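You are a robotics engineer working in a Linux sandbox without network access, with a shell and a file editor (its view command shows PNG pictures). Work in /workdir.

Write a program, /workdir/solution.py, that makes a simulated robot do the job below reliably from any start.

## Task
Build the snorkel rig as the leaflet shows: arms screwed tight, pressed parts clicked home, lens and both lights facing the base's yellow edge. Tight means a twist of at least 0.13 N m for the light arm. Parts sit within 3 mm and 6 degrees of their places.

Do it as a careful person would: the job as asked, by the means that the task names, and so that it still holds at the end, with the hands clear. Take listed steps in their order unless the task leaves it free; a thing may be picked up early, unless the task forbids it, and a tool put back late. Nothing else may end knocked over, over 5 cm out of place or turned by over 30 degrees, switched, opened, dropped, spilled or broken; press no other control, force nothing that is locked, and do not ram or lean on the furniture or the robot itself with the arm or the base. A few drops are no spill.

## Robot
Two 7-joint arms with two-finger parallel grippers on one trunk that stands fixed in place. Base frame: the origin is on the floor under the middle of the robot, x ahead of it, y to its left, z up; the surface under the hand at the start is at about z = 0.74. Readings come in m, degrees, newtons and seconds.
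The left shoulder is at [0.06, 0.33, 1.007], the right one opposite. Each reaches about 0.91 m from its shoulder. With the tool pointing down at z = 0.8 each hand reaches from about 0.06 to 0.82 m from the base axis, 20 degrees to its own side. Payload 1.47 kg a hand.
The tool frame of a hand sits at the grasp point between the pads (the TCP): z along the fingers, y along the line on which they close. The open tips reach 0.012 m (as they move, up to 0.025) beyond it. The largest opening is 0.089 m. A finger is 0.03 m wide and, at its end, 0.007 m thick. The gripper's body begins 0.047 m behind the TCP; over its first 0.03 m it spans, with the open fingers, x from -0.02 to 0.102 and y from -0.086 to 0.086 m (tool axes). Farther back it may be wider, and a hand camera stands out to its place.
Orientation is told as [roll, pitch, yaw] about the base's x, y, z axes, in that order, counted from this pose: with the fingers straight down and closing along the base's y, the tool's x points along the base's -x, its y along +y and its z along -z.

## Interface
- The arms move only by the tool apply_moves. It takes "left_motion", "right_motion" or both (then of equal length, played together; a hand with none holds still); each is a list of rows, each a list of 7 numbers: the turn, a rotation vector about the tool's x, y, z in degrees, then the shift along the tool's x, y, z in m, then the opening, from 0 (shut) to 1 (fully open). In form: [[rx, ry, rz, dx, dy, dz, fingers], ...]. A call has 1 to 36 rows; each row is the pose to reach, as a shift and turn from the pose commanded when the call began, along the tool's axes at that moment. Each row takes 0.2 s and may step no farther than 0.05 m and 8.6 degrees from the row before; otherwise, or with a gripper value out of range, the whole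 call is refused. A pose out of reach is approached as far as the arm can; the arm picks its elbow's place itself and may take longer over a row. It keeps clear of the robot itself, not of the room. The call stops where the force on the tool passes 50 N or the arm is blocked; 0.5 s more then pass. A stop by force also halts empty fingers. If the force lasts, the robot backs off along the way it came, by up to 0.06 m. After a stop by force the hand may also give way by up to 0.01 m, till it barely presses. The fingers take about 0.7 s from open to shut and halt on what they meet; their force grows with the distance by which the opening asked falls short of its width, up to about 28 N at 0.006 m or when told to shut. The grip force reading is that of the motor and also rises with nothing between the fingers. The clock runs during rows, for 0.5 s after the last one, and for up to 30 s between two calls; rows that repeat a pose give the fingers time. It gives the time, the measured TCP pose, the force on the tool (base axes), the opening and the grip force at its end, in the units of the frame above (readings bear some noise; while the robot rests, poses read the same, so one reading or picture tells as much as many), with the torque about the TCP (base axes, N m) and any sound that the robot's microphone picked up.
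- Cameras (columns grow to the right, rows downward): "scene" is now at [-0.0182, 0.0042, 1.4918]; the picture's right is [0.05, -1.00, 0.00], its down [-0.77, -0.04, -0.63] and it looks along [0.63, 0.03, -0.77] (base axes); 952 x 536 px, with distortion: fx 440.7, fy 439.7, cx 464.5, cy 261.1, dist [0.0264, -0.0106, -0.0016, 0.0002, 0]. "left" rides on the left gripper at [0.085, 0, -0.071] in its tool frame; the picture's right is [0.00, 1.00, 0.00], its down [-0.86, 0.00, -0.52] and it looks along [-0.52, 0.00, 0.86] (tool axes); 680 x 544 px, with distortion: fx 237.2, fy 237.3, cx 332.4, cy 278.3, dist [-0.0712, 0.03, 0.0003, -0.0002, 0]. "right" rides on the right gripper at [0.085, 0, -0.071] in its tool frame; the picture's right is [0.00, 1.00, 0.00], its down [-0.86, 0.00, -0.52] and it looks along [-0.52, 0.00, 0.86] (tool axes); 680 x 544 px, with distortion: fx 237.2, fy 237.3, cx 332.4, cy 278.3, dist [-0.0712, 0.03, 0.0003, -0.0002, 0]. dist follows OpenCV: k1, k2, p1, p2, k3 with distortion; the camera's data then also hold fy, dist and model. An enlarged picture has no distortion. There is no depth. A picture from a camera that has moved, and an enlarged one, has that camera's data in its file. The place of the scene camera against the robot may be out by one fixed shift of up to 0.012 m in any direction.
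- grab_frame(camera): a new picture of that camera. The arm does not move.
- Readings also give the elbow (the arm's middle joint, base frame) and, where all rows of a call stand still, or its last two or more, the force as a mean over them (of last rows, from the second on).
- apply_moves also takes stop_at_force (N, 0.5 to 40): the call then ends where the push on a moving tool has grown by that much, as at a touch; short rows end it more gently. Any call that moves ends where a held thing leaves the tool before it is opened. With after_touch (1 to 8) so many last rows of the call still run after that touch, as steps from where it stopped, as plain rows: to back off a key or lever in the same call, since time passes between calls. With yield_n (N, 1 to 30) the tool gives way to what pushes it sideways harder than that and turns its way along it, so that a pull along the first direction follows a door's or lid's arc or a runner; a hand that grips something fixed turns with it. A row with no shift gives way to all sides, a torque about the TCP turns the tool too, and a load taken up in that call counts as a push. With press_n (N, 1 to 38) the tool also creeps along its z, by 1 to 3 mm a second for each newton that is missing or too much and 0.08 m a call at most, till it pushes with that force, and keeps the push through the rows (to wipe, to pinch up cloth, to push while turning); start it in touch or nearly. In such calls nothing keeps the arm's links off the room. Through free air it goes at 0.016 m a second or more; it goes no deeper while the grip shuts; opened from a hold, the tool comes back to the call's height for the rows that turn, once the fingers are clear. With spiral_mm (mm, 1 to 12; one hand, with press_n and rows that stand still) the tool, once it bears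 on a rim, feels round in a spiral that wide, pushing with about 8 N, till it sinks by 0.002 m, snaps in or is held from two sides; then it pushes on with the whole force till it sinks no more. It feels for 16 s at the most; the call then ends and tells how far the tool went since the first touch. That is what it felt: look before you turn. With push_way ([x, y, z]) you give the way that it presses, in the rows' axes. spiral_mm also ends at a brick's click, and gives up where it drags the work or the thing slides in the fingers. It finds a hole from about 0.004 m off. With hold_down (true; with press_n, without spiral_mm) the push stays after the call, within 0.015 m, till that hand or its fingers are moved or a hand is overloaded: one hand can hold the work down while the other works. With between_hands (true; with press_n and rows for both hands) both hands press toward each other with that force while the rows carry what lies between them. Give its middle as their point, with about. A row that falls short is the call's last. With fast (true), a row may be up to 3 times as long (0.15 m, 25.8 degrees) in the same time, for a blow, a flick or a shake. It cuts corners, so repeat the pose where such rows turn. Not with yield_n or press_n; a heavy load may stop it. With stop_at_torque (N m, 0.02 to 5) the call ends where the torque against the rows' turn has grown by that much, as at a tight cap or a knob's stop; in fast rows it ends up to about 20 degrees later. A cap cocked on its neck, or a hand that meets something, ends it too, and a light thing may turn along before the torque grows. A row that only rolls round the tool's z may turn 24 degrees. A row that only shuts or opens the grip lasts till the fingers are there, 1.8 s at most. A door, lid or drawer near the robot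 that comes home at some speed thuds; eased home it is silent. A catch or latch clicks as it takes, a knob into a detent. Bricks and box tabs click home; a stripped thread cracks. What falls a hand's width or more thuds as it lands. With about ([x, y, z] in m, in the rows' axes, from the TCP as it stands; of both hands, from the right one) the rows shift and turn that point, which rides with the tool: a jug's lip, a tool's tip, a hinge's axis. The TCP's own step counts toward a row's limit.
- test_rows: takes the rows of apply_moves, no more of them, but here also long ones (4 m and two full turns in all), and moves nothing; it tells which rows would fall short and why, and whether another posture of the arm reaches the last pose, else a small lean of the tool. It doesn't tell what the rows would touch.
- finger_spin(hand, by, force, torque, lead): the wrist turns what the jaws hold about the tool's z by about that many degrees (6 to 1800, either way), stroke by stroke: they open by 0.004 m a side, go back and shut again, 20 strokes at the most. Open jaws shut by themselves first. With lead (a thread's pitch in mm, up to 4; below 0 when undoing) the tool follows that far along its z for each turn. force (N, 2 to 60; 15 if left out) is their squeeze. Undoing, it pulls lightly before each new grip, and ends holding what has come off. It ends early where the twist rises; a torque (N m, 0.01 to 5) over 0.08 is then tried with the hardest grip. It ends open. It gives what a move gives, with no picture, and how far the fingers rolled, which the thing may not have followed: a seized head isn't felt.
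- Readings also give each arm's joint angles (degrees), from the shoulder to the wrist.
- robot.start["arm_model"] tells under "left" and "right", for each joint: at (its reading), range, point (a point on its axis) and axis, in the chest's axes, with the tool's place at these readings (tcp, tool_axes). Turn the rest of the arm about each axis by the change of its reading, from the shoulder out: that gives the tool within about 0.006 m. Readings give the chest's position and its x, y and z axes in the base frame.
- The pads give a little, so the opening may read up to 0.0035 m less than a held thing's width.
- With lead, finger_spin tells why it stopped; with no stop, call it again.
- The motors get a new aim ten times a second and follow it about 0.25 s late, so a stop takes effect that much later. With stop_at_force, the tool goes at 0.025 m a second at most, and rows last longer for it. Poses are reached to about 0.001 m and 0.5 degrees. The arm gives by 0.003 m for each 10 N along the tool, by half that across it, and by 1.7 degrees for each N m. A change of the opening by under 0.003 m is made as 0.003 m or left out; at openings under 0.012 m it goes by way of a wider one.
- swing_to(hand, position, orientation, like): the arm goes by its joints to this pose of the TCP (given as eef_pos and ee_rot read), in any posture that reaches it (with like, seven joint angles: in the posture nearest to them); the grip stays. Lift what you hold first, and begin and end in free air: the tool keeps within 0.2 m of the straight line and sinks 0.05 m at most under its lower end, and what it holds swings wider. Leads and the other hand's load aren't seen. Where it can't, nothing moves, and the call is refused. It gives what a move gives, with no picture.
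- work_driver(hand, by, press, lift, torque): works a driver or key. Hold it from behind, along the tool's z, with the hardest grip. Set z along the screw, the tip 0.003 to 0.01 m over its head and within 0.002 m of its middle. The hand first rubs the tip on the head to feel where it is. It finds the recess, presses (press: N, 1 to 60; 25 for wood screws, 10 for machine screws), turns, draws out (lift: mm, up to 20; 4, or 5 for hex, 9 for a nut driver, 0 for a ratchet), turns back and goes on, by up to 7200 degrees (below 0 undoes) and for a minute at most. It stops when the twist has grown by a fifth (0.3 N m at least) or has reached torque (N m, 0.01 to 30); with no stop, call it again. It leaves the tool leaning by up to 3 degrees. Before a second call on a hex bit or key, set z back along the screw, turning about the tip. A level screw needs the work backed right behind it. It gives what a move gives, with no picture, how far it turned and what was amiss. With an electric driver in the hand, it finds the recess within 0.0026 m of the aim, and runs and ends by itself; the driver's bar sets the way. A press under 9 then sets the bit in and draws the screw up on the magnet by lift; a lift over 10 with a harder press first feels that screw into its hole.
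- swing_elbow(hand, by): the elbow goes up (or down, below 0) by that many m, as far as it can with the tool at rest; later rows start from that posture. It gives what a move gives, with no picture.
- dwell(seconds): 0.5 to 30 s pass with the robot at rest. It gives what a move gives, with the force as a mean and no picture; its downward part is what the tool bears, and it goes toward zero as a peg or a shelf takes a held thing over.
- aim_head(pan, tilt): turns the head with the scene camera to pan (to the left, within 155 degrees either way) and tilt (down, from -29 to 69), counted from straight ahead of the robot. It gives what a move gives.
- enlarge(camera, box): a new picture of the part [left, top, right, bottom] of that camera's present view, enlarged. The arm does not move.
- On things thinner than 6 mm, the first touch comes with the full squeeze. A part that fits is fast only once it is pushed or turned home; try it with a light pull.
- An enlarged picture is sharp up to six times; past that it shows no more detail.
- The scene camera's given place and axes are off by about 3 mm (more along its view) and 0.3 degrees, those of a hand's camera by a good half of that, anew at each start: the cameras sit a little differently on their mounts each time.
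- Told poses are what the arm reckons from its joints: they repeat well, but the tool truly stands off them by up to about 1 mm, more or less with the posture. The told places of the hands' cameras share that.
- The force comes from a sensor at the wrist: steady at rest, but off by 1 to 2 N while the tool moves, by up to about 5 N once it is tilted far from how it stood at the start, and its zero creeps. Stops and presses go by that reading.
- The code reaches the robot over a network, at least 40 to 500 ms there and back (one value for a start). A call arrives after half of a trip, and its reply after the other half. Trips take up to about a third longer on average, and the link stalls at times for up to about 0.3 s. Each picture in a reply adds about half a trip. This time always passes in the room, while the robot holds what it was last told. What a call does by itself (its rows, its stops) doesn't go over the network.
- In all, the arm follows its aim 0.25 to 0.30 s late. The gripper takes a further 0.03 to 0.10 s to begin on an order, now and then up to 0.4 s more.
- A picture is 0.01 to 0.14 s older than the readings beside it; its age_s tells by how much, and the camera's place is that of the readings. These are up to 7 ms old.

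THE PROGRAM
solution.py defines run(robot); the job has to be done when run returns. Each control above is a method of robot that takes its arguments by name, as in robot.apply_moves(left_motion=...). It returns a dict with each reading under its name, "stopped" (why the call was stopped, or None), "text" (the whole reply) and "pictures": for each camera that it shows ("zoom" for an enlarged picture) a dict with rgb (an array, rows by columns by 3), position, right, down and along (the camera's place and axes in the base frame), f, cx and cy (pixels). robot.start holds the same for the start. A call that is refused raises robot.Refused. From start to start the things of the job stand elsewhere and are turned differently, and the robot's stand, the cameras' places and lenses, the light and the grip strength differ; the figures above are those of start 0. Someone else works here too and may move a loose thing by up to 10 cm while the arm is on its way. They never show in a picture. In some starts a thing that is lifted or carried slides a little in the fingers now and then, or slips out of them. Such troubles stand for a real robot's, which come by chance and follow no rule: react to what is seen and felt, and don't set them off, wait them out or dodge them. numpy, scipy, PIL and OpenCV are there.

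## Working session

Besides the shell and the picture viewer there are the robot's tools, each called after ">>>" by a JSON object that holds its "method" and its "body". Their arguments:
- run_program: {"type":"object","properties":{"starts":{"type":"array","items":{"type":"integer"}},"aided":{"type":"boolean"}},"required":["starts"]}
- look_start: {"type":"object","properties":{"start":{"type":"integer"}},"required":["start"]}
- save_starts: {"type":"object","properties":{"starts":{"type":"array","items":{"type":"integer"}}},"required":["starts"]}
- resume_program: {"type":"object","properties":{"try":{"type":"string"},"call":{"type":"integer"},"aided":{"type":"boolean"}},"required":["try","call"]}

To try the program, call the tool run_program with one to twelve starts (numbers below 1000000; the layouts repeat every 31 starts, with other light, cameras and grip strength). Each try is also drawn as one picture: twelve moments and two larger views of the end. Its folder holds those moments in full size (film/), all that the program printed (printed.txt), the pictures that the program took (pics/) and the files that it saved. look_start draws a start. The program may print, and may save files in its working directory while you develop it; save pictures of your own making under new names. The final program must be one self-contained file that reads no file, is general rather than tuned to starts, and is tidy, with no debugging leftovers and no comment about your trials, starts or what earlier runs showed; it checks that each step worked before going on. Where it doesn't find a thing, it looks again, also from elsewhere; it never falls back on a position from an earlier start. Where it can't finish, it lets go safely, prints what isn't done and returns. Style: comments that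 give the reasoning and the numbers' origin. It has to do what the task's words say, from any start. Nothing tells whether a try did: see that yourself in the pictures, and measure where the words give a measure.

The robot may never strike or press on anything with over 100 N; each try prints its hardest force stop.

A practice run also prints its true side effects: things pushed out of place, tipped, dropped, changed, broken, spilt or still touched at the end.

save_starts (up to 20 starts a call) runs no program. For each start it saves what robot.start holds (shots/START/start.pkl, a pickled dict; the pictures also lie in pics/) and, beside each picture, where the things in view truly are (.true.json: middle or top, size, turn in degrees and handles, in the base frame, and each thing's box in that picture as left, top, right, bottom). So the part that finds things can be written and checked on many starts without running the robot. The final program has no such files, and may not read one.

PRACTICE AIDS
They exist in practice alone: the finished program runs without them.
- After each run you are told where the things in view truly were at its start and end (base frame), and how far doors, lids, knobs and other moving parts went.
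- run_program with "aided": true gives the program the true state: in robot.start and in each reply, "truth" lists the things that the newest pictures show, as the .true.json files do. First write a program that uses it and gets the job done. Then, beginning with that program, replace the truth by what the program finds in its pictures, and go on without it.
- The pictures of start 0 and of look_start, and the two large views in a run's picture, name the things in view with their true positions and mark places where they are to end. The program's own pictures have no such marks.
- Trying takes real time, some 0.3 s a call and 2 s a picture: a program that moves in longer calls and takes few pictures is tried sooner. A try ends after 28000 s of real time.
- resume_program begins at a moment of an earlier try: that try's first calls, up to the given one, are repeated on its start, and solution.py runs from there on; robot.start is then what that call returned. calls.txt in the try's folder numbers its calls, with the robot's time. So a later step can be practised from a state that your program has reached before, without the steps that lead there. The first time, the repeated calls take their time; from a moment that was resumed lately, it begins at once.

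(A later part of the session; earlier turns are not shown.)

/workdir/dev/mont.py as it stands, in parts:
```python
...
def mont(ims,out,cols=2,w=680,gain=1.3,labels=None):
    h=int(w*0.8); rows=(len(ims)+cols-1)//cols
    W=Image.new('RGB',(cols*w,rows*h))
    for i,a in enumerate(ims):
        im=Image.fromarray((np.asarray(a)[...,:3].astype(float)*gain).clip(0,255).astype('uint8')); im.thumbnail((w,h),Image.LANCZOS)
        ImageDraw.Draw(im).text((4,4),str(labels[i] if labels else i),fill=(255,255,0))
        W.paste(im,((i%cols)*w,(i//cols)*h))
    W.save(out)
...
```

>>> {"method": "run_program", "body": {"starts": [1,4], "aided": true}}

```text
start 1: the program ran to its end; ended at 614 s after 377 calls; force stops 0; side effects: rig grip is still touched; picture: runs/010_start1/film.png
truly, at the start (base frame, m): rig base middle [0.547, -0.07, 0.797], turned -90.0 degrees; white dive camera middle [0.378, -0.163, 0.766], turned -53.0 degrees; anti-fog cartridge middle [0.447, -0.514, 0.766], turned -69.0 degrees; dive filter middle [0.626, -0.331, 0.78], turned -84.0 degrees; bridge bar middle [0.66, -0.045, 0.759], turned -108.0 degrees; blue grip middle [0.687, 0.133, 0.782], turned 78.0 degrees; orange float middle [0.797, 0.161, 0.761], turned -73.0 degrees; orange float middle [0.43, -0.021, 0.761], turned 152.0 degrees; blue grip middle [0.429, 0.085, 0.782], turned 15.0 degrees; orange float middle [0.675, -0.489, 0.761], turned 4.0 degrees; orange float middle [0.615, -0.414, 0.761], turned 152.0 degrees; dive housing middle [0.465, -0.323, 0.761], turned 125.0 degrees; housing lid middle [0.718, -0.256, 0.753], turned 87.0 degrees; bubble level middle [0.542, -0.505, 0.748], turned -178.0 degrees; light arm middle [0.638, 0.313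, 0.809], turned -104.0 degrees; dive light middle [0.544, 0.379, 0.765], turned 109.0 degrees
truly, at the end (base frame, m): rig base middle [0.546, -0.07, 0.797], turned -90.0 degrees; white dive camera middle [0.543, -0.078, 0.785], turned 90.0 degrees; dive filter middle [0.569, -0.078, 0.795], turned -90.0 degrees; bridge bar middle [0.66, -0.045, 0.759], turned -108.0 degrees; blue grip middle [0.401, -0.234, 0.807], turned 42.0 degrees; orange float middle [0.797, 0.161, 0.761], turned -73.0 degrees; orange float middle [0.43, -0.021, 0.761], turned 152.0 degrees; blue grip middle [0.547, -0.17, 0.793], turned 51.0 degrees; orange float middle [0.675, -0.489, 0.761], turned 4.0 degrees; orange float middle [0.615, -0.414, 0.761], turned 152.0 degrees; dive housing middle [0.551, -0.07, 0.777], turned 90.0 degrees; housing lid middle [0.542, -0.07, 0.805], turned 90.0 degrees; bubble level middle [0.542, -0.505, 0.748], turned -178.0 degrees; light arm middle [0.638, 0.313, 0.809], turned -104.0 degrees; dive light middle [0.544, 0.379, 0.765], turned 109.0 degrees; light arm middle [0.622, 0.245, 0.809], turned -104.0 degrees
the housing isn't where it was
the grip slipped out
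the base isn't where it was
the base isn't where it was
the base isn't where it was
EXC rn r
           ~^^^^^^^^^^^^^
  File "solution.py", line 1449, in go
    raise Trouble(f"the {hand.name} hand didn't get there ({stopped})")
<run_path>.Trouble: the left hand didn't get there (None)

start 4: the program ran to its end; ended at 753 s after 458 calls; force stops 0; side effects: none; picture: runs/010_start4/film.png
truly, at the start (base frame, m): rig base middle [0.589, -0.044, 0.797], turned -92.0 degrees; white dive camera middle [0.402, -0.13, 0.766], turned 59.0 degrees; anti-fog cartridge middle [0.5, -0.384, 0.766], turned -51.0 degrees; dive filter middle [0.628, -0.47, 0.78], turned -75.0 degrees; bridge bar middle [0.723, -0.153, 0.748], turned -102.0 degrees; blue grip middle [0.632, 0.128, 0.782], turned 140.0 degrees; orange float middle [0.794, 0.124, 0.761], turned -154.0 degrees; orange float middle [0.688, 0.053, 0.761], turned 30.0 degrees; blue grip middle [0.496, -0.024, 0.782], turned -105.0 degrees; orange float middle [0.626, -0.357, 0.761], turned -84.0 degrees; orange float middle [0.583, -0.234, 0.761], turned 164.0 degrees; dive housing middle [0.463, -0.232, 0.761], turned 104.0 degrees; housing lid middle [0.334, -0.297, 0.753], turned 83.0 degrees; bubble level middle [0.44, -0.358, 0.748], turned -149.0 degrees; light arm middle [0.582, 0.369, 0.809], turned -59.0 degrees; dive light middle [0.433, 0.333, 0.762], turned 101.0 degrees
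truly, at the end (base frame, m): rig base middle [0.587, -0.044, 0.797], turned -92.0 degrees; white dive camera middle [0.588, -0.036, 0.781], turned -92.0 degrees; anti-fog cartridge middle [0.587, -0.077, 0.781], turned 88.0 degrees; dive filter middle [0.562, -0.035, 0.788], turned -92.0 degrees; bridge bar middle [0.588, -0.043, 0.834], turned -92.0 degrees; blue grip middle [0.647, -0.01, 0.767], turned 46.0 degrees; orange float middle [0.794, 0.124, 0.761], turned -154.0 degrees; orange float middle [0.688, 0.053, 0.761], turned 30.0 degrees; blue grip middle [0.585, -0.145, 0.794], turned -126.0 degrees; orange float middle [0.626, -0.357, 0.761], turned -84.0 degrees; orange float middle [0.583, -0.234, 0.761], turned 164.0 degrees; dive housing middle [0.581, -0.044, 0.772], turned -92.0 degrees; housing lid middle [0.588, -0.044, 0.8], turned 88.0 degrees; bubble level middle [0.44, -0.358, 0.748], turned -149.0 degrees; light arm middle [0.582, 0.369, 0.809], turned -59.0 degrees; dive light middle [0.433, 0.333, 0.762], turned 101.0 degrees
the housing isn't where it was
the base isn't where it was
the lid slipped out
the hand met something over the arm
the hand met something over the arm
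the hand met something over the arm
the hand met something over the arm
```

```bash
cd /workdir; cut -c1-260 runs/010_start1/log.txt | head -110
```

```text
[5s c2]    swing_to l {} -> p[ 259.8  499.8 1100.2] F[0.1, -0.1, 0.1] T[0.02, 0.03, 0.01] w89.0 stop=None 
[9s c3]    swing_to r {} -> p[ 260.2 -499.7 1100.5] F[0.2, -0.1, -0.1] T[0.02, 0.03, 0.0] w89.0 stop=None 
[11s c9] update 18.1s new: [('base', 0.74), ('float', 0.91), ('float', 0.9), ('float', 0.82), ('float', 0.81), ('grip', 0.96), ('grip', 0.96), ('lid', 0.94), ('cartridge', 0.95), ('level', 0.94), ('light', 0.85), ('light', 0.87), ('filter', 0.76), ('board', 0.
[38s c10] go l [434.1  91.8 850. ]y38l[ 0. -0.] 27s q[  49    5  -16  132    2   43 -112] el[ 122  282 1294] 
[38s c11] inspect grip l [430.7  84.4 738.2]y0.0l0.4 d[-3.7 -7.5 -1.9]r[0. 0. 0.] [0.48 0.88] err[ 1.4 -0.7 -1.3] yaw15.0 tilt0  #2
[41s c12] go l [456.   19.1 850. ]y111l[ 0. -0.] 4s q[ 58  16 -21 119   8  47 -36] el[ 143  232 1276] 
[41s c13] inspect grip l [430.   87.  738.3]y0.3l0.7 d[-0.7  2.6  0.1]r[0.4 0.6 0.3] [0.95 0.93] err[ 1.1  1.5 -1.2] yaw15.0 tilt0  #3
[45s c14] go l [410.3  84.2 850. ]y-173l[ 0. -0.] 4s q[ 61   2 -26 136   2  42  40] el[ 109  289 1298] 
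[45s c15] inspect grip l [428.2  86.1 737.8]y0.4l0.2 d[-1.7 -0.9 -0.5]r[-0.5 -0.   0.1] [0.88 0.86] err[-0.6  1.1 -1.7] yaw15.0 tilt0  #4
[48s c16] go l [437.3 145.4 850. ]y-99l[ 0. -0.] 4s q[ 54   1 -28 137   1  42 107] el[ 110  303 1298] 
[48s c17] inspect grip l [427.8  83.8 738.2]y0.5l0.7 d[-0.5 -2.3  0.4]r[-0.6  0.1  0.1] [0.93 0.91] err[-1.  -0.8 -1.3] yaw15.0 tilt0  #5
[48s c17] mount left d[ 0.8  0.3 -0.6]r[ 0.3  0.1 -0. ]
[52s c18] go l [ 260.  500. 1100.]y-140l[ 0. -0.] 4s q[ 34 -63 -35 127 -33 108  45] el[-125  490 1176] 
[55s c19] go r [ 451.7 -512.9  850. ]y45l[ 0. -0.] 3s q[-20   3  -5 134   1  43 110] el[ 122 -357 1297] 
[55s c20] inspect cartridge r [ 446.6 -515.2  741.2]y110.8l0.9 d[-5.1 -2.3  1.2]r[-0.4  0.9 -0.6] [0.94 0.92 0.92 0.4 ] err[-0.  -1.   1.2] yaw-69.0 tilt0  #6
[59s c21] go r [ 481.4 -576.   850. ]y119l[ 0. -0.] 3s q[-28  12  -3 122   1  46  30] el[ 160 -385 1282] 
[59s c22] inspect cartridge r [ 448.6 -516.   742.2]y110.7l0.2 d[ 1.9 -0.9  1. ]r[ 0.2 -0.6 -0.1] [1.01 0.99 0.99 0.99] err[ 1.6 -2.   2.2] yaw-69.0 tilt0  #7
[62s c23] go r [ 429.3 -521.   850. ]y-166l[ 0. -0.] 3s q[-29   0   2 138   0  42 -42] el[ 105 -354 1300] 
[62s c24] inspect cartridge r [ 450.6 -514.9  743.3]y110.4l0.4 d[2.  1.1 1.1]r[-0.2  0.1 -0.3] [1.   0.98 0.98 0.33] err[ 3.7 -0.8  3.3] yaw-69.0 tilt0  #8
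[65s c25] go r [ 451.  -454.8  850. ]y-90l[ 0. -0.] 3s q[ -23   -1    6  139    0   42 -107] el[ 106 -344 1301] 
[65s c26] inspect cartridge r [ 448.9 -513.1  742.2]y110.8l0.2 d[-1.6  1.8 -1. ]r[ 0.5 -0.4  0.4] [0.96 0.94 0.94 0.66] err[1.9 0.9 2.2] yaw-69.0 tilt0  #9
[65s c26] mount right d[-0.4  1.8  1.2]r[ 0.1 -0.1 -0.2]
[65s c26] mount scene d[4.8 3.3 4.1]r[-0.1  0.1 -0.3]
[65s c26] set up [('base', '[-0.4  0.   0. ]'), ('float', '[ 3.3 -0.7  0. ]'), ('float', '[ 2.6 -1.4  0. ]'), ('float', '[ 0.9 -0.   0. ]'), ('float', '[0.9 1.9 0. ]'), ('grip', '[ 0.3 -0.2 -1.3]'), ('grip', '[1.1 1.1 0.5]'), ('lid', '[1.1 0.9 0. ]'), ('cartri
[65s c26] ===== housing [ 0.  0. 10.] cpu22
[65s c26] route housing  0.1s n=4 r0(0.3)d30w38 r0(0.8)d30w38
[71s c27] go r [ 442.1 -299.9  836. ]y124l[-0. -0.] 6s q[-16  -4  20 145   2  38  59] el[  91 -319 1303] 
[72s c29] inspect housing r [ 469.9 -349.2  740. ]y-115.9l0.1 d[ 10.3 -23.6  -0.1]r[  0.1  -0.1 119.9] [0.03 0.12 0.08 0.1 ]  the housing isn't where it was #10
[72s c29] TROUBLE the housing isn't where it was
[76s c30] go r [ 260. -500. 1100.]y140l[ 0. -0.] 4s q[-27 -42  -9 130  -6  92   7] el[ -85 -265 1259] 
[76s c34] update 5.9s new: [('rest', 0.5, 'None'), ('housing', 0.75, '[ 460.4 -412.2  740. ]y127.3l0.0')] #11
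[76s c34] ===== housing [ 0.  0. 10.] cpu29
[76s c34] route housing  0.1s n=2 r0(0.3)d30w38 r0(0.8)d30w38
[87s c35] go r [ 441.5 -387.6  836. ]y127l[ 0. -0.] 11s q[-20  -3  12 144   1  39  43] el[  96 -332 1302] 
[88s c37] inspect housing r [ 459.3 -410.4  741.8]y127.6l0.3 d[-1.1  1.8  1.8]r[-0.2 -0.3  0.3] [0.81 0.9  0.72 0.4 ] err[ 1.3 -0.4  1.8] yaw127.0 tilt0  #12
[93s c39]    apply_moves r {'stop_at_force': 4} -> p[ 440.  -385.4  777.4] F[0.1, 0.2, 0.2] T[-0.03, 0.03, 0.0] w56.0 stop=None 
[93s c40] inspect housing r [ 459.1 -410.2  742.4]y127.7l0.0 d[-0.2  0.2  0.6]r[0.1 0.3 0.1] [0.89] err[ 1.2 -0.2  2.4] yaw127.0 tilt0  #13
[98s c44] hold housing w38.1 d[ 0.4 -0.6  0.3]r[0.1 0.5 0.5] [0.79] err[0.4 0.1 1.8] yaw127.0 tilt0  #14
[98s c44] route housing held 0.1s n=1 r0(0.8)d30w38
[102s c45] go r [544.9 -38.9 815. ]y90l[0. 0.] 5s q[  7  31  27 105 -18  48 132] el[ 248 -282 1232] 
[102s c46] hold housing w38.1 d[ 0.2 -0.1 -0.1]r[-0.4 -0.  -0. ] [0.71] err[1.2 0.  2.8] yaw90.0 tilt0  
[102s c46] sight base d[1.2 1.2 0.1]r[ 0.   0.  -1.3] met0.58  tool-pose d[  2.    1.2 -28.7]r[-0.1 -0.1 -1.6] ['#15']
[107s c51] hold housing w38.1 d[-0.3  0.1 -0.5]r[ 0.2  0.  -0.1] [0.71] err[ 1.6 -0.2  2.1] yaw89.0 tilt0  
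[107s c51] sight base d[ 0.  -0.2 -0.1]r[-0.1 -0.   0. ] met0.48  tool-pose d[ -0.2  -0.9 -12.2]r[-0.2 -0.  -0.1] ['#16']
[109s c53] hold housing w38.1 d[ 0.2 -0.2 -0. ]r[-0.1 -0.  -0. ] [0.7] err[ 1.6 -0.3  3.1] yaw89.0 tilt0  
[109s c53] sight base d[ 0.1 -0.1 -0.4]r[-0.1 -0.   0.1] met0.46  tool-pose d[ -0.1   0.2 -12.7]r[-0.3 -0.1 -0.1] ['#17']
[114s c57]   PUSH start d[ 0.5  0.4 10.8]r[ 0.  -0.5  0.3] [-1.9 -0.5 11.9]
[115s c58]    apply_moves r {'stop_at_force': 5} -> p[547.1 -37.3 796.2] F[-0.4, 0.0, 0.6] T[-0.05, 0.0, -0.01] w38.1 stop=stopped in row 2 (right hand): the force on the tool changed by as much as was asked; the commanded pose now lies on the row's line, as f
[115s c58]   PUSH guarded d[ 0.5  0.4 10.8]r[-0.1 -0.5  0.4] [-0.4  0.   0.6]
[122s c59]    apply_moves r {'press_n': 10, 'spiral_mm': 3, 'push_way': [0.003490651415223732, 0.013962095276764652, 0.9998964322609516]} -> p[540.4 -42.6 797.1] F[3.0, -1.1, 8.6] T[0.0, 0.08, 0.0] w38.1 stop=None {'the right tool went since the first touch': 
[122s c59]       text: ['the right tool went since the first touch: [-0.0067, -0.0052, 0.0007]']
[122s c59]   PUSH spiral d[-6.2 -4.9 11.7]r[ 0.1 -1.   2.5] [ 3.  -1.1  8.6]
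[124s c60]    apply_moves r {'stop_at_force': 6} -> p[540.2 -42.5 796.9] F[-0.3, 0.2, -0.4] T[-0.03, -0.01, -0.01] w38.1 stop=stopped in row 2 (right hand): the force on the tool changed by as much as was asked; the commanded pose now lies on the row's line, a
[124s c60]   PUSH guarded2 d[-6.4 -4.8 11.5]r[ 0.1 -0.7  2.6] [-0.3  0.2 -0.4]
[126s c61]    apply_moves r {'press_n': 12, 'push_way': [0.003490651415223732, 0.013962095276764652, 0.9998964322609516]} -> p[541.8 -41.4 796.8] F[-2.4, -1.2, 10.3] T[-0.13, 0.29, 0.07] w38.1 stop=None 
[126s c61]       text: []
[126s c61]   PUSH press12 d[-4.8 -3.7 11.4]r[ 0.2 -0.6  2.7] [-2.4 -1.2 10.3]
[128s c62]    apply_moves r {'press_n': 25, 'push_way': [0.003490651415223732, 0.013962095276764652, 0.9998964322609516]} -> p[543.2 -40.7 796.4] F[-6.6, -4.2, 25.4] T[-0.13, 0.67, 0.18] w38.1 stop=None 
[128s c62]       text: []
[128s c62]   PUSH press25 d[-3.4 -3.  11. ]r[ 0.2 -0.5  2.9] [-6.6 -4.2 25.4]
[129s c63]   PUSH ease d[-3.4 -3.  11. ]r[ 0.2 -0.7  2.8] [-2.7 -0.9 16. ]
[133s c66] verify housing d[-1.6  0.   5.7]r[-1.2 -0.1  0.9] [0.39] err[ 2.   0.3 -2.6] yaw92.0 tilt0  #18
[133s c66] ===== cartridge [33.2  0.  13.2] cpu32
[133s c66] route cartridge  1.2s n=116 r0(0.7)d12w29 r0(0.8)d12w29
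[139s c67] go r [ 448.2 -514.8  867.3]y111l[ 0. -0.] 6s q[-25   0  -1 134   0  45  44] el[ 108 -353 1300] 
[140s c69] inspect cartridge r [ 448.3 -514.6  742.2]y111.0l0.2 d[-0.1 -0.1 -0. ]r[-0.3  0.1  0.1] [1.01 0.99 0.99 0.51] err[ 1.4 -0.6  2.2] yaw-69.0 tilt0  #19
[144s c71]    apply_moves r {'stop_at_force': 4} -> p[ 447.6 -514.2  808.6] F[0.0, 0.2, 0.3] T[-0.02, 0.01, 0.01] w47.4 stop=None 
[144s c72] inspect cartridge r [ 448.2 -514.3  742.3]y111.0l0.2 d[-0.1  0.3  0.2]r[ 0.  0. -0.] [1.] err[ 1.2 -0.2  2.3] yaw-69.0 tilt0  #20
[151s c79] hold cartridge w28.8 d[-0.6 -0.5  0.8]r[-0.5 -0.1 -0.4] [0.9] err[0.7 0.3 1.4] yaw-69.0 tilt0  #21
[151s c79] route cartridge held 0.1s n=1 r0(0.8)d12w29
[158s c80] go r [548.7 -35.1 879.4]y-92l[-0.  0.] 7s q[  7  27  28  99 -15  58 -47] el[ 229 -283 1247] 
[158s c81] hold cartridge w28.8 d[ 0.5  1.5 -1.7]r[ 0.1 -0.9  0.1] [0.8] err[0.8 1.1 3.4] yaw88.0 tilt1  
[158s c81] sight base d[-0.1  0.3  0.4]r[ 0.  -0.   1.3] met0.37 recv d[-0.  0.  0.]r[0. 0. 0.] tool-pose d[ -2.   -1.4 -62.4]r[ 1.2 -0.   1.7] ['#22']
[160s c83] hold cartridge w28.8 d[-0.3 -0.5  1.5]r[0.6 1.1 0.4] [0.94] err[0.7 0.  1.7] yaw90.0 tilt1  
[160s c83] sight base d[-1.4  0.1  0.2]r[0.  0.  0.2] met0.37 recv d[-0.  0.  0.]r[0. 0. 0.] tool-pose d[ -3.4   0.2 -48.5]r[-1.  -0.1  0.8] ['#23']
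[162s c85] hold cartridge w28.8 d[-0.4  0.4 -0.1]r[-0.1 -0.  -0.1] [0.95] err[ 1.6 -0.8  2.2] yaw90.0 tilt1  
[162s c85] sight base d[ 0.2 -0.1  0.1]r[0. 0. 0.] met0.37 recv d[-0.  0.  0.]r[0. 0. 0.] tool-pose d[ -1.8   0.1 -48.8]r[0.2 0.4 0.1] ['#24']
[164s c87] hold cartridge w28.8 d[-0.  -0.1  0.1]r[0.  0.1 0.1] [0.94] err[ 1.4 -0.7  2.1] yaw90.0 tilt1  
[164s c87] sight base d[ 0.1 -0.   0.1]r[ 0.  0. -0.] met0.37 recv d[-0.  0.  0.]r[0. 0. 0.] tool-pose d[ -1.5   0.1 -48.6]r[0.1 0.4 0.2] ['#25']
[165s c88]   PUSH start d[ 2.7  2.  48.1]r[ 0.2 -0.5 -0.1] [0.6 1.  9.2]
[167s c89]    apply_moves r {'stop_at_force': 5} -> p[548.3 -30.8 867.4] F[0.7, 0.2, 2.2] T[-0.09, 0.03, 0.0] w28.8 stop=stopped in row 3 (right hand): the force on the tool changed by as much as was asked; the commanded pose now lies on the row's line, as far
[167s c89]   PUSH guarded d[ 3.9  3.6 48.3]r[ 0.5 -0.9 -0.1] [0.7 0.2 2.2]
[178s c90]    apply_moves r {'press_n': 10, 'spiral_mm': 3, 'push_way': [-0.001745328365898309, -0.020942387986235513, 0.9997791607221713]} -> p[552.6 -32.9 858.1] F[0.0, -0.1, 2.7] T[-0.11, 0.05, 0.02] w28.8 stop=stopped in row 3 (right hand): it sank and bea
[178s c90]       text: ['the right tool went since the first touch: [0.0034, -0.0036, -0.0089]', 'stopped in row 3 (right hand): it sank and bears again, or is held from two sides; the commanded pose is now the measured one']
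[178s c90]   PUSH spiral d[ 8.2  1.5 39. ]r[ 1.1  0.1 -1.3] [ 0.  -0.1  2.7]
[179s c91]    apply_moves r {'stop_at_force': 6} -> p[553.  -32.5 857.3] F[-0.3, 0.2, 0.2] T[-0.05, 0.01, 0.02] w28.8 stop=stopped in row 3 (right hand): the force on the tool changed by as much as was asked; the commanded pose now lies on the row's line, as f
[179s c91]   PUSH guarded2 d[ 8.6  1.9 38.2]r[ 1.2  0.  -1.3] [-0.3  0.2  0.2]
[181s c92]    apply_moves r {'press_n': 12, 'push_way': [-0.001745328365898309, -0.020942387986235513, 0.9997791607221713]} -> p[551.4 -30.2 853.2] F[-6.7, -0.9, 11.6] T[-0.17, 0.43, 0.0] w28.8 stop=None 
[181s c92]       text: []
[181s c92]   PUSH press12 d[ 7.   4.2 34.1]r[ 1.2  0.5 -1.1] [-6.7 -0.9 11.6]
[183s c93]    apply_moves r {'press_n': 25, 'push_way': [-0.001745328365898309, -0.020942387986235513, 0.9997791607221713]} -> p[551.8 -27.  850.7] F[-9.3, -0.2, 23.2] T[-0.22, 0.52, 0.0] w29.1 stop=None 
[183s c93]       text: []
[183s c93]   PUSH press25 d[ 7.4  7.4 31.6]r[ 1.4  0.1 -0.9] [-9.3 -0.2 23.2]
[185s c94]   PUSH ease d[ 7.2  6.2 29.3]r[ 1.3  0.1 -0.9] [-5.4  1.8 12.3]
[189s c97] verify cartridge d[-1.3  1.   3.3]r[-3.3  0.3 -2.2] [0.67] err[ 0.1 -0.7 -1.3] yaw90.0 tilt7  #26
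[189s c97] ===== camera [-8.   0.  13.2] cpu35
[189s c97] route camera  0.7s n=68 r0(0.8)d12w27 r0(0.8)d12w27
[194s c98] go r [ 380.4 -163.8  865.1]y127l[ 0. -0.] 6s q[  7 -13  21 148   6  43  76] el[  40 -313 1304] 
[195s c100] inspect camera r [ 380.  -162.9  742. ]y-52.7l0.6 d[0.5 1.6 1.9]r[ 0.2 -0.5  0.3] [0.97 0.95 0.81 0.49] err[2.  0.2 2.2] yaw-53.0 tilt0  #27
[200s c102]    apply_moves r {'stop_at_force': 4} -> p[ 380.4 -161.4  805.4] F[0.1, 0.6, 0.4] T[-0.07, 0.01, 0.0] w45.1 stop=None 
[200s c103] inspect camera r [ 379.4 -163.   742.5]y-52.8l0.2 d[-0.6 -0.1  0.5]r[-0.3  0.4 -0. ] [0.87] err[1.6 0.2 2.7] yaw-53.0 tilt0  #28
[207s c110] hold camera w30.1 d[ 1.  -1.7  0.4]r[-0.4 -2.   0.2] [0.61 0.61 0.82 0.5  0.36 0.55 0.46 0.51 0.34 0.23 0.22] err[ 1.9 -0.2  2.7] yaw-53.0 tilt0  #29
[207s c110] route camera held 0.1s n=1 r2(0.8)d12w27
[214s c111] go r [546.5 -79.8 880. ]y-90l[2. 0.] 6s q[  8  21  21 107  -7  53 -59] el[ 204 -292 1264] 
[214s c112] hold camera w30.1 d[-2.1  1.2 -0.5]r[0.3 0.3 0.1] [0.79] err[ 0.3 -0.3  2.9] yaw90.0 tilt2  
[214s c112] sight base d[ 0.3 -1.3  0.2]r[-0.  -0.   0.7] met0.36 recv d[-0.  0.  0.]r[0. 0. 0.] tool-pose d[ -1.5   0.6 -59.9]r[-0.5 -0.1  1. ] ['#30']
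[215s c114] hold camera w30.1 d[1.  0.3 0.9]r[-0.2  1.6 -0.2] [0.88] err[ 1.1 -0.3  2.4] yaw91.0 tilt1  
[215s c114] sight base d[0.  1.4 1.4]r[-0.   0.  -0.6] met0.43 recv d[-0.  0.  0.]r[0. 0. 0.] tool-pose d[ -0.8   1.5 -45.9]r[-1.1  0.9 -0.5] ['#31']
[220s c119] hold camera w30.1 d[-0.7 -0.2 -0.2]r[-0.  -0.3 -0. ] [0.8] err[ 0.3 -1.4  2.3] yaw90.0 tilt1  
[220s c119] sight base d[0.  0.2 0.7]r[ 0.  -0.  -0.1] met0.50 recv d[-0.  0.  0.]r[0. 0. 0.] tool-pose d[ -0.4   0.9 -44.1]r[0.2 0.2 0.2] ['#32']
```

```bash
cd /workdir && grep -v "text:\|route\| go " runs/010_start4/log.txt | sed 's/, .push_way.: \[[^]]*\]//; s/stopped in row [0-9]* ([a-z]* hand)://; s/; the commanded.*//' | cut -c1-200 | sed -n 4,75p; cat dev/mont.py
```

```text
[33s c10] inspect base l [588.8 -43.5 738.4]y-92.8l1.5 d[ 8.4  1.4 -1.6]r[  2.6   0.6 179.2] [0.54 0.79 0.55 0.26] err[ 0.3  0.9 -1.6] yaw-92.0 tilt0  #2
[40s c12] inspect base l [588.5 -47.7 737.7]y-92.7l0.1 d[-0.3 -4.2 -0.7]r[ 0.3 -1.3  0.1] [0.8  0.78 0.62 0.29] err[-1.4 -3.6 -2.3] yaw-92.0 tilt0  #3
[44s c14] inspect base l [589.8 -47.9 737.9]y-92.4l0.2 d[ 1.3 -0.2  0.2]r[ 0.2 -0.3  0.3] [0.81 0.79 0.68 0.27] err[-0.4 -4.  -2.1] yaw-92.0 tilt0  #4
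[44s c14] mount left d[-0.2 -0.6 -0.4]r[ 0.  -0.1 -0. ]
[54s c17] inspect lid r [ 332.3 -297.2  737.8]y83.3l0.7 d[ 5.   3.2 -2.3]r[ 0.6  0.2 -0.3] [0.89 0.92 0.92 0.29] err[-1.7 -0.4 -2.2] yaw83.0 tilt0  #5
[57s c19] inspect lid r [ 330.5 -295.7  736.7]y83.0l1.5 d[-1.8  1.5 -1.1]r[-0.3  1.1 -0.3] [0.94 0.91 0.92 0.36] err[-3.2  1.2 -3.3] yaw83.0 tilt0  #6
[61s c21] inspect lid r [ 332.7 -297.4  738.6]y83.2l0.7 d[ 2.2 -1.7  1.9]r[-0.5 -0.7  0.2] [0.94 0.92 0.91 0.31] err[-1.2 -0.4 -1.4] yaw83.0 tilt0  #7
[65s c23] inspect lid r [ 332.9 -297.6  738.7]y83.2l0.2 d[ 0.2 -0.2  0.1]r[ 0.  -0.9  0. ] [0.89 0.86 0.87 0.36] err[-1.2 -0.6 -1.3] yaw83.0 tilt0  #8
[65s c23] mount right d[ 0.3  1.7 -0.6]r[ 0.4 -0.2  0.1]
[65s c23] mount scene d[ 0.8 -2.1 11. ]r[0.1 0.1 0.4]
[65s c23] set up [('base', '[-0.7 -3.1 -2.1]'), ('float', '[-2.4 -1.1  0. ]'), ('float', '[-2.7 -1.   0. ]'), ('float', '[-0.7 -2.9  0. ]'), ('float', '[-1.6 -2.2  0. ]'), ('grip', '[-0.9 -2.5  0.6]')
[65s c23] ===== housing [ 0.  0. 10.] cpu21
[73s c26] inspect housing r [ 438.8 -245.6  740. ]y-163.7l0.1 d[-12.8 -12.8  -0. ]r[-0.1 -0.  91.9] [0.02 0.21 0.2  0.16] err[34.   4.7 -0. ] yaw107.0 tilt0 the housing isn't where it was #9
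[73s c26] TROUBLE the housing isn't where it was
[78s c31] update 3.1s new: [('housing', 0.64, '[ 394.9 -244.9  740. ]y107.2l0.1')] #10
[78s c31] ===== housing [ 0.  0. 10.] cpu26
[88s c34] inspect housing r [ 395.9 -246.4  740.3]y107.1l0.6 d[ 1.  -1.4  0.3]r[-0.5 -0.3 -0.1] [0.92 0.9  0.71 0.43] err[-1.  -0.3  0.3] yaw107.0 tilt0  #11
[93s c36]    apply_moves r {'stop_at_force': 4} -> p[ 386.2 -216.   776.2] F[0.3, -0.1, 0.1] T[0.01, 0.04, 0.0] w56.1 stop=None 
[93s c37] inspect housing r [ 395.6 -246.   740.7]y107.0l0.5 d[-0.3  0.4  0.4]r[ 0.3 -0.2 -0.1] [0.9] err[-1.4 -0.   0.8] yaw107.0 tilt0  #12
[102s c44] hold housing w38.4 d[-0.7  1.  -1.7]r[-0.3  0.3 -0.6] [0.75] err[-1.7 -0.9  1.2] yaw108.0 tilt0  #13
[110s c46] hold housing w38.4 d[ 0.2 -0.9  0.5]r[-0.9  0.7  1. ] [0.49 0.49 0.39 0.42 0.34 0.36 0.31 0.36 0.36 0.37 0.34] err[0.2 0.  2.3] yaw-93.0 tilt0  
[110s c46] sight base d[ 0.3  1.8 -0.2]r[-0.  -0.  -0.2] met0.70  tool-pose d[  1.8   1.2 -28.4]r[-0.7  1.1  1. ] ['#14']
[112s c48] hold housing w38.1 d[-0.5 -0.5  0.2]r[ 1.  -0.7 -0.6] [0.71] err[-0.2 -0.2  1.3] yaw-92.0 tilt1  
[112s c48] sight base d[ 0.1 -0.3  0.4]r[-0.1  0.  -0.1] met0.65  tool-pose d[ -0.2  -0.3 -12.3]r[ 0.5 -0.7 -0.8] ['#15']
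[118s c53] hold housing w38.1 d[-0.3 -0.3 -0.2]r[-0.  0.  0.] [0.69 0.69 0.43 0.37 0.38 0.43 0.34 0.28 0.39 0.38 0.37] err[-0.3 -0.6  1.6] yaw-92.0 tilt0  
[118s c53] sight base d[ 0.1 -0.1 -1.1]r[0.2 0.  0.1] met0.65  tool-pose d[ -0.2  -0.9 -13.5]r[-0.  -0.1  0.1] ['#16']
[123s c58] hold housing w38.1 d[ 0.4 -0.  -0.1]r[-0.  0.  0.] [0.71] err[-0.  -0.7  1.1] yaw-92.0 tilt0  
[123s c58] sight base d[-0.4  0.   2. ]r[-0.3 -0.  -0.1] met0.50  tool-pose d[ -1.    0.4 -10.8]r[-0.3 -0.1  0. ] ['#17']
[125s c59]   PUSH start d[-0.1  0.1  8.5]r[ 0.3  0.1 -0. ] [ 0.3 -0.1 -0.4]
[126s c60]    apply_moves r {'stop_at_force': 5} -> p[588.7 -75.2 788.5] F[0.1, 0.1, 0.1] T[0.02, 0.05, 0.0] w38.1 stop= the force on the tool changed by as much as was asked
[126s c60]   PUSH guarded d[-0.1  0.3  4.4]r[0.5 0.1 0.2] [0.1 0.1 0.1]
[142s c61]    apply_moves r {'press_n': 10, 'spiral_mm': 3} -> p[586.4 -75.4 788.3] F[0.1, 0.2, 0.7] T[0.0, 0.03, 0.0] w38.1 stop= it sank and bears again, or is held from two sides
[142s c61]   PUSH spiral d[-2.4  0.1  4.2]r[ 0.4 -0.   1. ] [0.1 0.2 0.7]
[143s c62]    apply_moves r {'stop_at_force': 6} -> p[586.5 -75.6 788.3] F[0.0, -0.3, 0.3] T[0.02, 0.06, 0.01] w38.1 stop= the force on the tool changed by as much as was asked
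[143s c62]   PUSH guarded2 d[-2.3 -0.1  4.2]r[ 0.3 -0.   1. ] [ 0.  -0.3  0.3]
[145s c63]    apply_moves r {'press_n': 12} -> p[586.7 -75.3 787.9] F[-5.1, -3.3, 10.8] T[0.07, 0.23, 0.05] w38.1 stop=None 
[145s c63]   PUSH press12 d[-2.1  0.2  3.8]r[0.5 0.1 1.1] [-5.1 -3.3 10.8]
[147s c64]    apply_moves r {'press_n': 25} -> p[586.3 -75.2 786.8] F[-11.7, -6.0, 24.5] T[-0.12, 0.41, 0.1] w38.1 stop=None {'heard': 'snap'}
[147s c64]   PUSH press25 d[-2.5  0.3  2.7]r[0.5 0.1 1.1] [-11.7  -6.   24.5]
[149s c65]   PUSH ease d[-2.5  0.3  2.7]r[ 0.5 -0.   1.1] [-7.4 -3.5 15.7]
[153s c68] verify housing d[-0.7 -1.4 -0.1]r[-2.3  1.2  0.7] [0.4] err[ 1.5 -1.2 -1.8] yaw-92.0 tilt0  #18
[153s c68] ===== cartridge [33.2  0.  13.2] cpu30
[161s c71] inspect cartridge r [ 498.8 -385.2  740.1]y128.7l0.5 d[1.1 0.1 0.1]r[-0.1 -0.3 -1.5] [1.   0.98 0.98 0.54] err[-1.4 -1.1  0.1] yaw-51.0 tilt0  #19
[166s c73]    apply_moves r {'stop_at_force': 4} -> p[ 497.5 -385.3  804.7] F[0.4, -0.1, 0.0] T[0.01, 0.04, 0.0] w46.8 stop=None 
[166s c74] inspect cartridge r [ 498.5 -384.7  740.3]y128.7l0.5 d[-0.3  0.5  0.2]r[-0.  0. -0.] [1.01] err[-1.7 -0.6  0.3] yaw-51.0 tilt0  #20
[174s c81] hold cartridge w28.8 d[-0.3  1.1  0.5]r[0.6 0.4 0.3] [0.96] err[-2.1 -0.7  0.1] yaw-51.0 tilt0  #21
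[182s c83] hold cartridge w28.8 d[-0.8 -2.3  0.2]r[-0.4  0.2 -0.6] [0.96] err[-0.6 -1.5 -0.1] yaw88.0 tilt1  
[182s c83] sight base d[ 0. -0.  0.]r[0. 0. 0.] met0.27 recv d[0. 0. 0.]r[0. 0. 0.] tool-pose the base isn't where it was ['#22']
[182s c83] TROUBLE the base isn't where it was
[186s c85] hold cartridge w28.8 d[-0.3  0.8  0.4]r[0.1 0.2 0.4] [0.95] err[-1.4 -2.3 -0.7] yaw60.0 tilt1  #23
[191s c87]    apply_moves r {'stop_at_force': 2} -> p[382.7 142.2 805.3] F[0.6, 0.0, 0.4] T[0.04, 0.05, -0.01] w28.8 stop= the force on the tool changed by as much as was asked
[198s c94] update 0.0s new: [] #24
[198s c94] ===== cartridge [33.2  0.  13.2] cpu34
[208s c97] inspect cartridge r [381.7 140.6 740. ]y-119.9l0.4 d[ 0.2  0.5 -0. ]r[ 0.4 -0.   0.1] [1.   0.98 0.98 0.69] err[-1.3 -0.6 -0. ] yaw60.0 tilt0  #25
[213s c99]    apply_moves r {'stop_at_force': 4} -> p[380.7 140.1 804.4] F[0.6, -0.3, -0.5] T[0.04, 0.08, 0.0] w46.8 stop=None 
[213s c100] inspect cartridge r [381.8 140.2 740.3]y-120.0l0.4 d[ 0.1 -0.4  0.3]r[ 0.   0.1 -0.1] [1.] err[-1.2 -1.   0.3] yaw60.0 tilt0  #26
[221s c107] hold cartridge w28.8 d[-0.3  0.4  0.8]r[-0.5  0.9  0.4] [0.94] err[-1.3 -1.9 -0.6] yaw60.0 tilt1  #27
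[226s c109] hold cartridge w28.8 d[ 0.4 -1.3  2.1]r[ 0.4 -0.3 -0.2] [0.95] err[-1.1 -1.5 -0.2] yaw87.0 tilt1  
[226s c109] sight base d[ 0.2 -0.6 -0. ]r[ 0.  -0.  -1.2] met0.32 recv d[-0. -0.  0.]r[-0.   0.1 -0. ] tool-pose d[  1.2  -1.  -57.5]r[ 0.2 -0.4 -1.1] ['#28']
[231s c114] hold cartridge w28.8 d[-0.4  0.3  0. ]r[ 0. -0.  0.] [0.96] err[-1.4 -1.8 -0. ] yaw86.0 tilt1  
[231s c114] sight base d[-3.   0.4 -0.1]r[0.  0.1 1.5] met0.54 recv d[ 0.1 -0.2  0.3]r[ 0.2  0.5 -0.2] tool-pose d[ -2.9  -0.6 -45.8]r[ 0.2 -0.1  1.3] ['#29']
[236s c119] hold cartridge w28.8 d[ 0.1 -0.2  0.1]r[ 0.  0. -0.] [0.96] err[-1.4 -1.7  0.2] yaw87.0 tilt1  
[236s c119] sight base d[-0.5  0.   0.2]r[0.  0.1 0.3] met0.65 recv d[ 0.  -0.2  0.4]r[0.4 0.8 0.2] tool-pose d[  0.1  -1.1 -44.9]r[ 0.5 -0.2  1. ] ['#30']
[239s c122] hold cartridge w28.8 d[ 0.1 -0.2  0.1]r[-0.   0.  -0.1] [0.96] err[-1.4 -1.3 -0.3] yaw88.0 tilt0  
[239s c122] sight base d[ 0.2 -0.2  0.1]r[-0.   0.1 -0.1] met0.61 recv d[-0.4 -0.1  0.6]r[0.2 1.4 0.3] tool-pose d[  0.6  -0.8 -44.5]r[0.7 0.1 0. ] ['#31']
[244s c126]   PUSH start d[-0.1 -0.4 41.4]r[-0.2 -0.1 -0. ] [ 0.2  0.1 -0.6]
[248s c127]    apply_moves r {'stop_at_force': 5} -> p[586.3 -79.7 822.6] F[0.4, 0.0, 0.0] T[0.03, 0.06, 0.01] w28.8 stop= the force on the tool changed by as much as was asked
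[248s c127]   PUSH guarded d[0.3 0.2 2.2]r[-0.2 -0.1 -0. ] [0.4 0.  0. ]
[250s c128]    apply_moves r {'press_n': 12} -> p[586.9 -79.1 822.6] F[-3.2, -1.9, 12.0] T[-0.07, 0.37, 0.0] w28.8 stop=None 
[250s c128]   PUSH press12 d[0.9 0.8 2.2]r[-0.2  0.   0.1] [-3.2 -1.9 12. ]
[252s c129]    apply_moves r {'press_n': 25} -> p[587.  -78.7 822.3] F[-8.4, -5.0, 24.5] T[-0.1, 0.41, 0.01] w28.8 stop=None 
[252s c129]   PUSH press25 d[1.  1.2 1.9]r[-0.1 -0.3  0.1] [-8.4 -5.  24.5]
import sys,pickle,numpy as np
from PIL import Image, ImageDraw
def mont(ims,out,cols=2,w=680,gain=1.3,labels=None):
    h=int(w*0.8); rows=(len(ims)+cols-1)//cols
    W=Image.new('RGB',(cols*w,rows*h))
    for i,a in enumerate(ims):
        im=Image.fromarray((np.asarray(a)[...,:3].astype(float)*gain).clip(0,255).astype('uint8')); im.thumbnail((w,h),Image.LANCZOS)
        ImageDraw.Draw(im).text((4,4),str(labels[i] if labels else i),fill=(255,255,0))
        W.paste(im,((i%cols)*w,(i//cols)*h))
    W.save(out)
if __name__=='__main__':
    log=pickle.load(open(sys.argv[1],'rb')); idx=eval(sys.argv[2]); idx=list(idx)
    mont([log[i]['pic']['rgb'] for i in idx],'pics/m.png',cols=int(sys.argv[3]) if len(sys.argv)>3 else 2,labels=idx,gain=1.5)
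```

```bash
cd /workdir && cat > dev/ov.py <<'E'
import sys,glob; sys.path.insert(0,'/workdir/dev')
from mont import *
run=sys.argv[1]; idx=list(eval(sys.argv[2])) if ',' in sys.argv[2] or 'range' in sys.argv[2] else [int(sys.argv[2])]
fs=[glob.glob(f'runs/{run}/ov/{i:03d}_*')[0] for i in idx]
cols=int(sys.argv[3]) if len(sys.argv)>3 else 2
mont([Image.open(f) for f in fs],'pics/m.png',cols=cols,w=min(680,1500//cols) if cols>1 else 1400,gain=1.0,labels=['']*len(fs))
E
python3 dev/ov.py 010_start1 15,17,18,26
```

```text
(no output)
```

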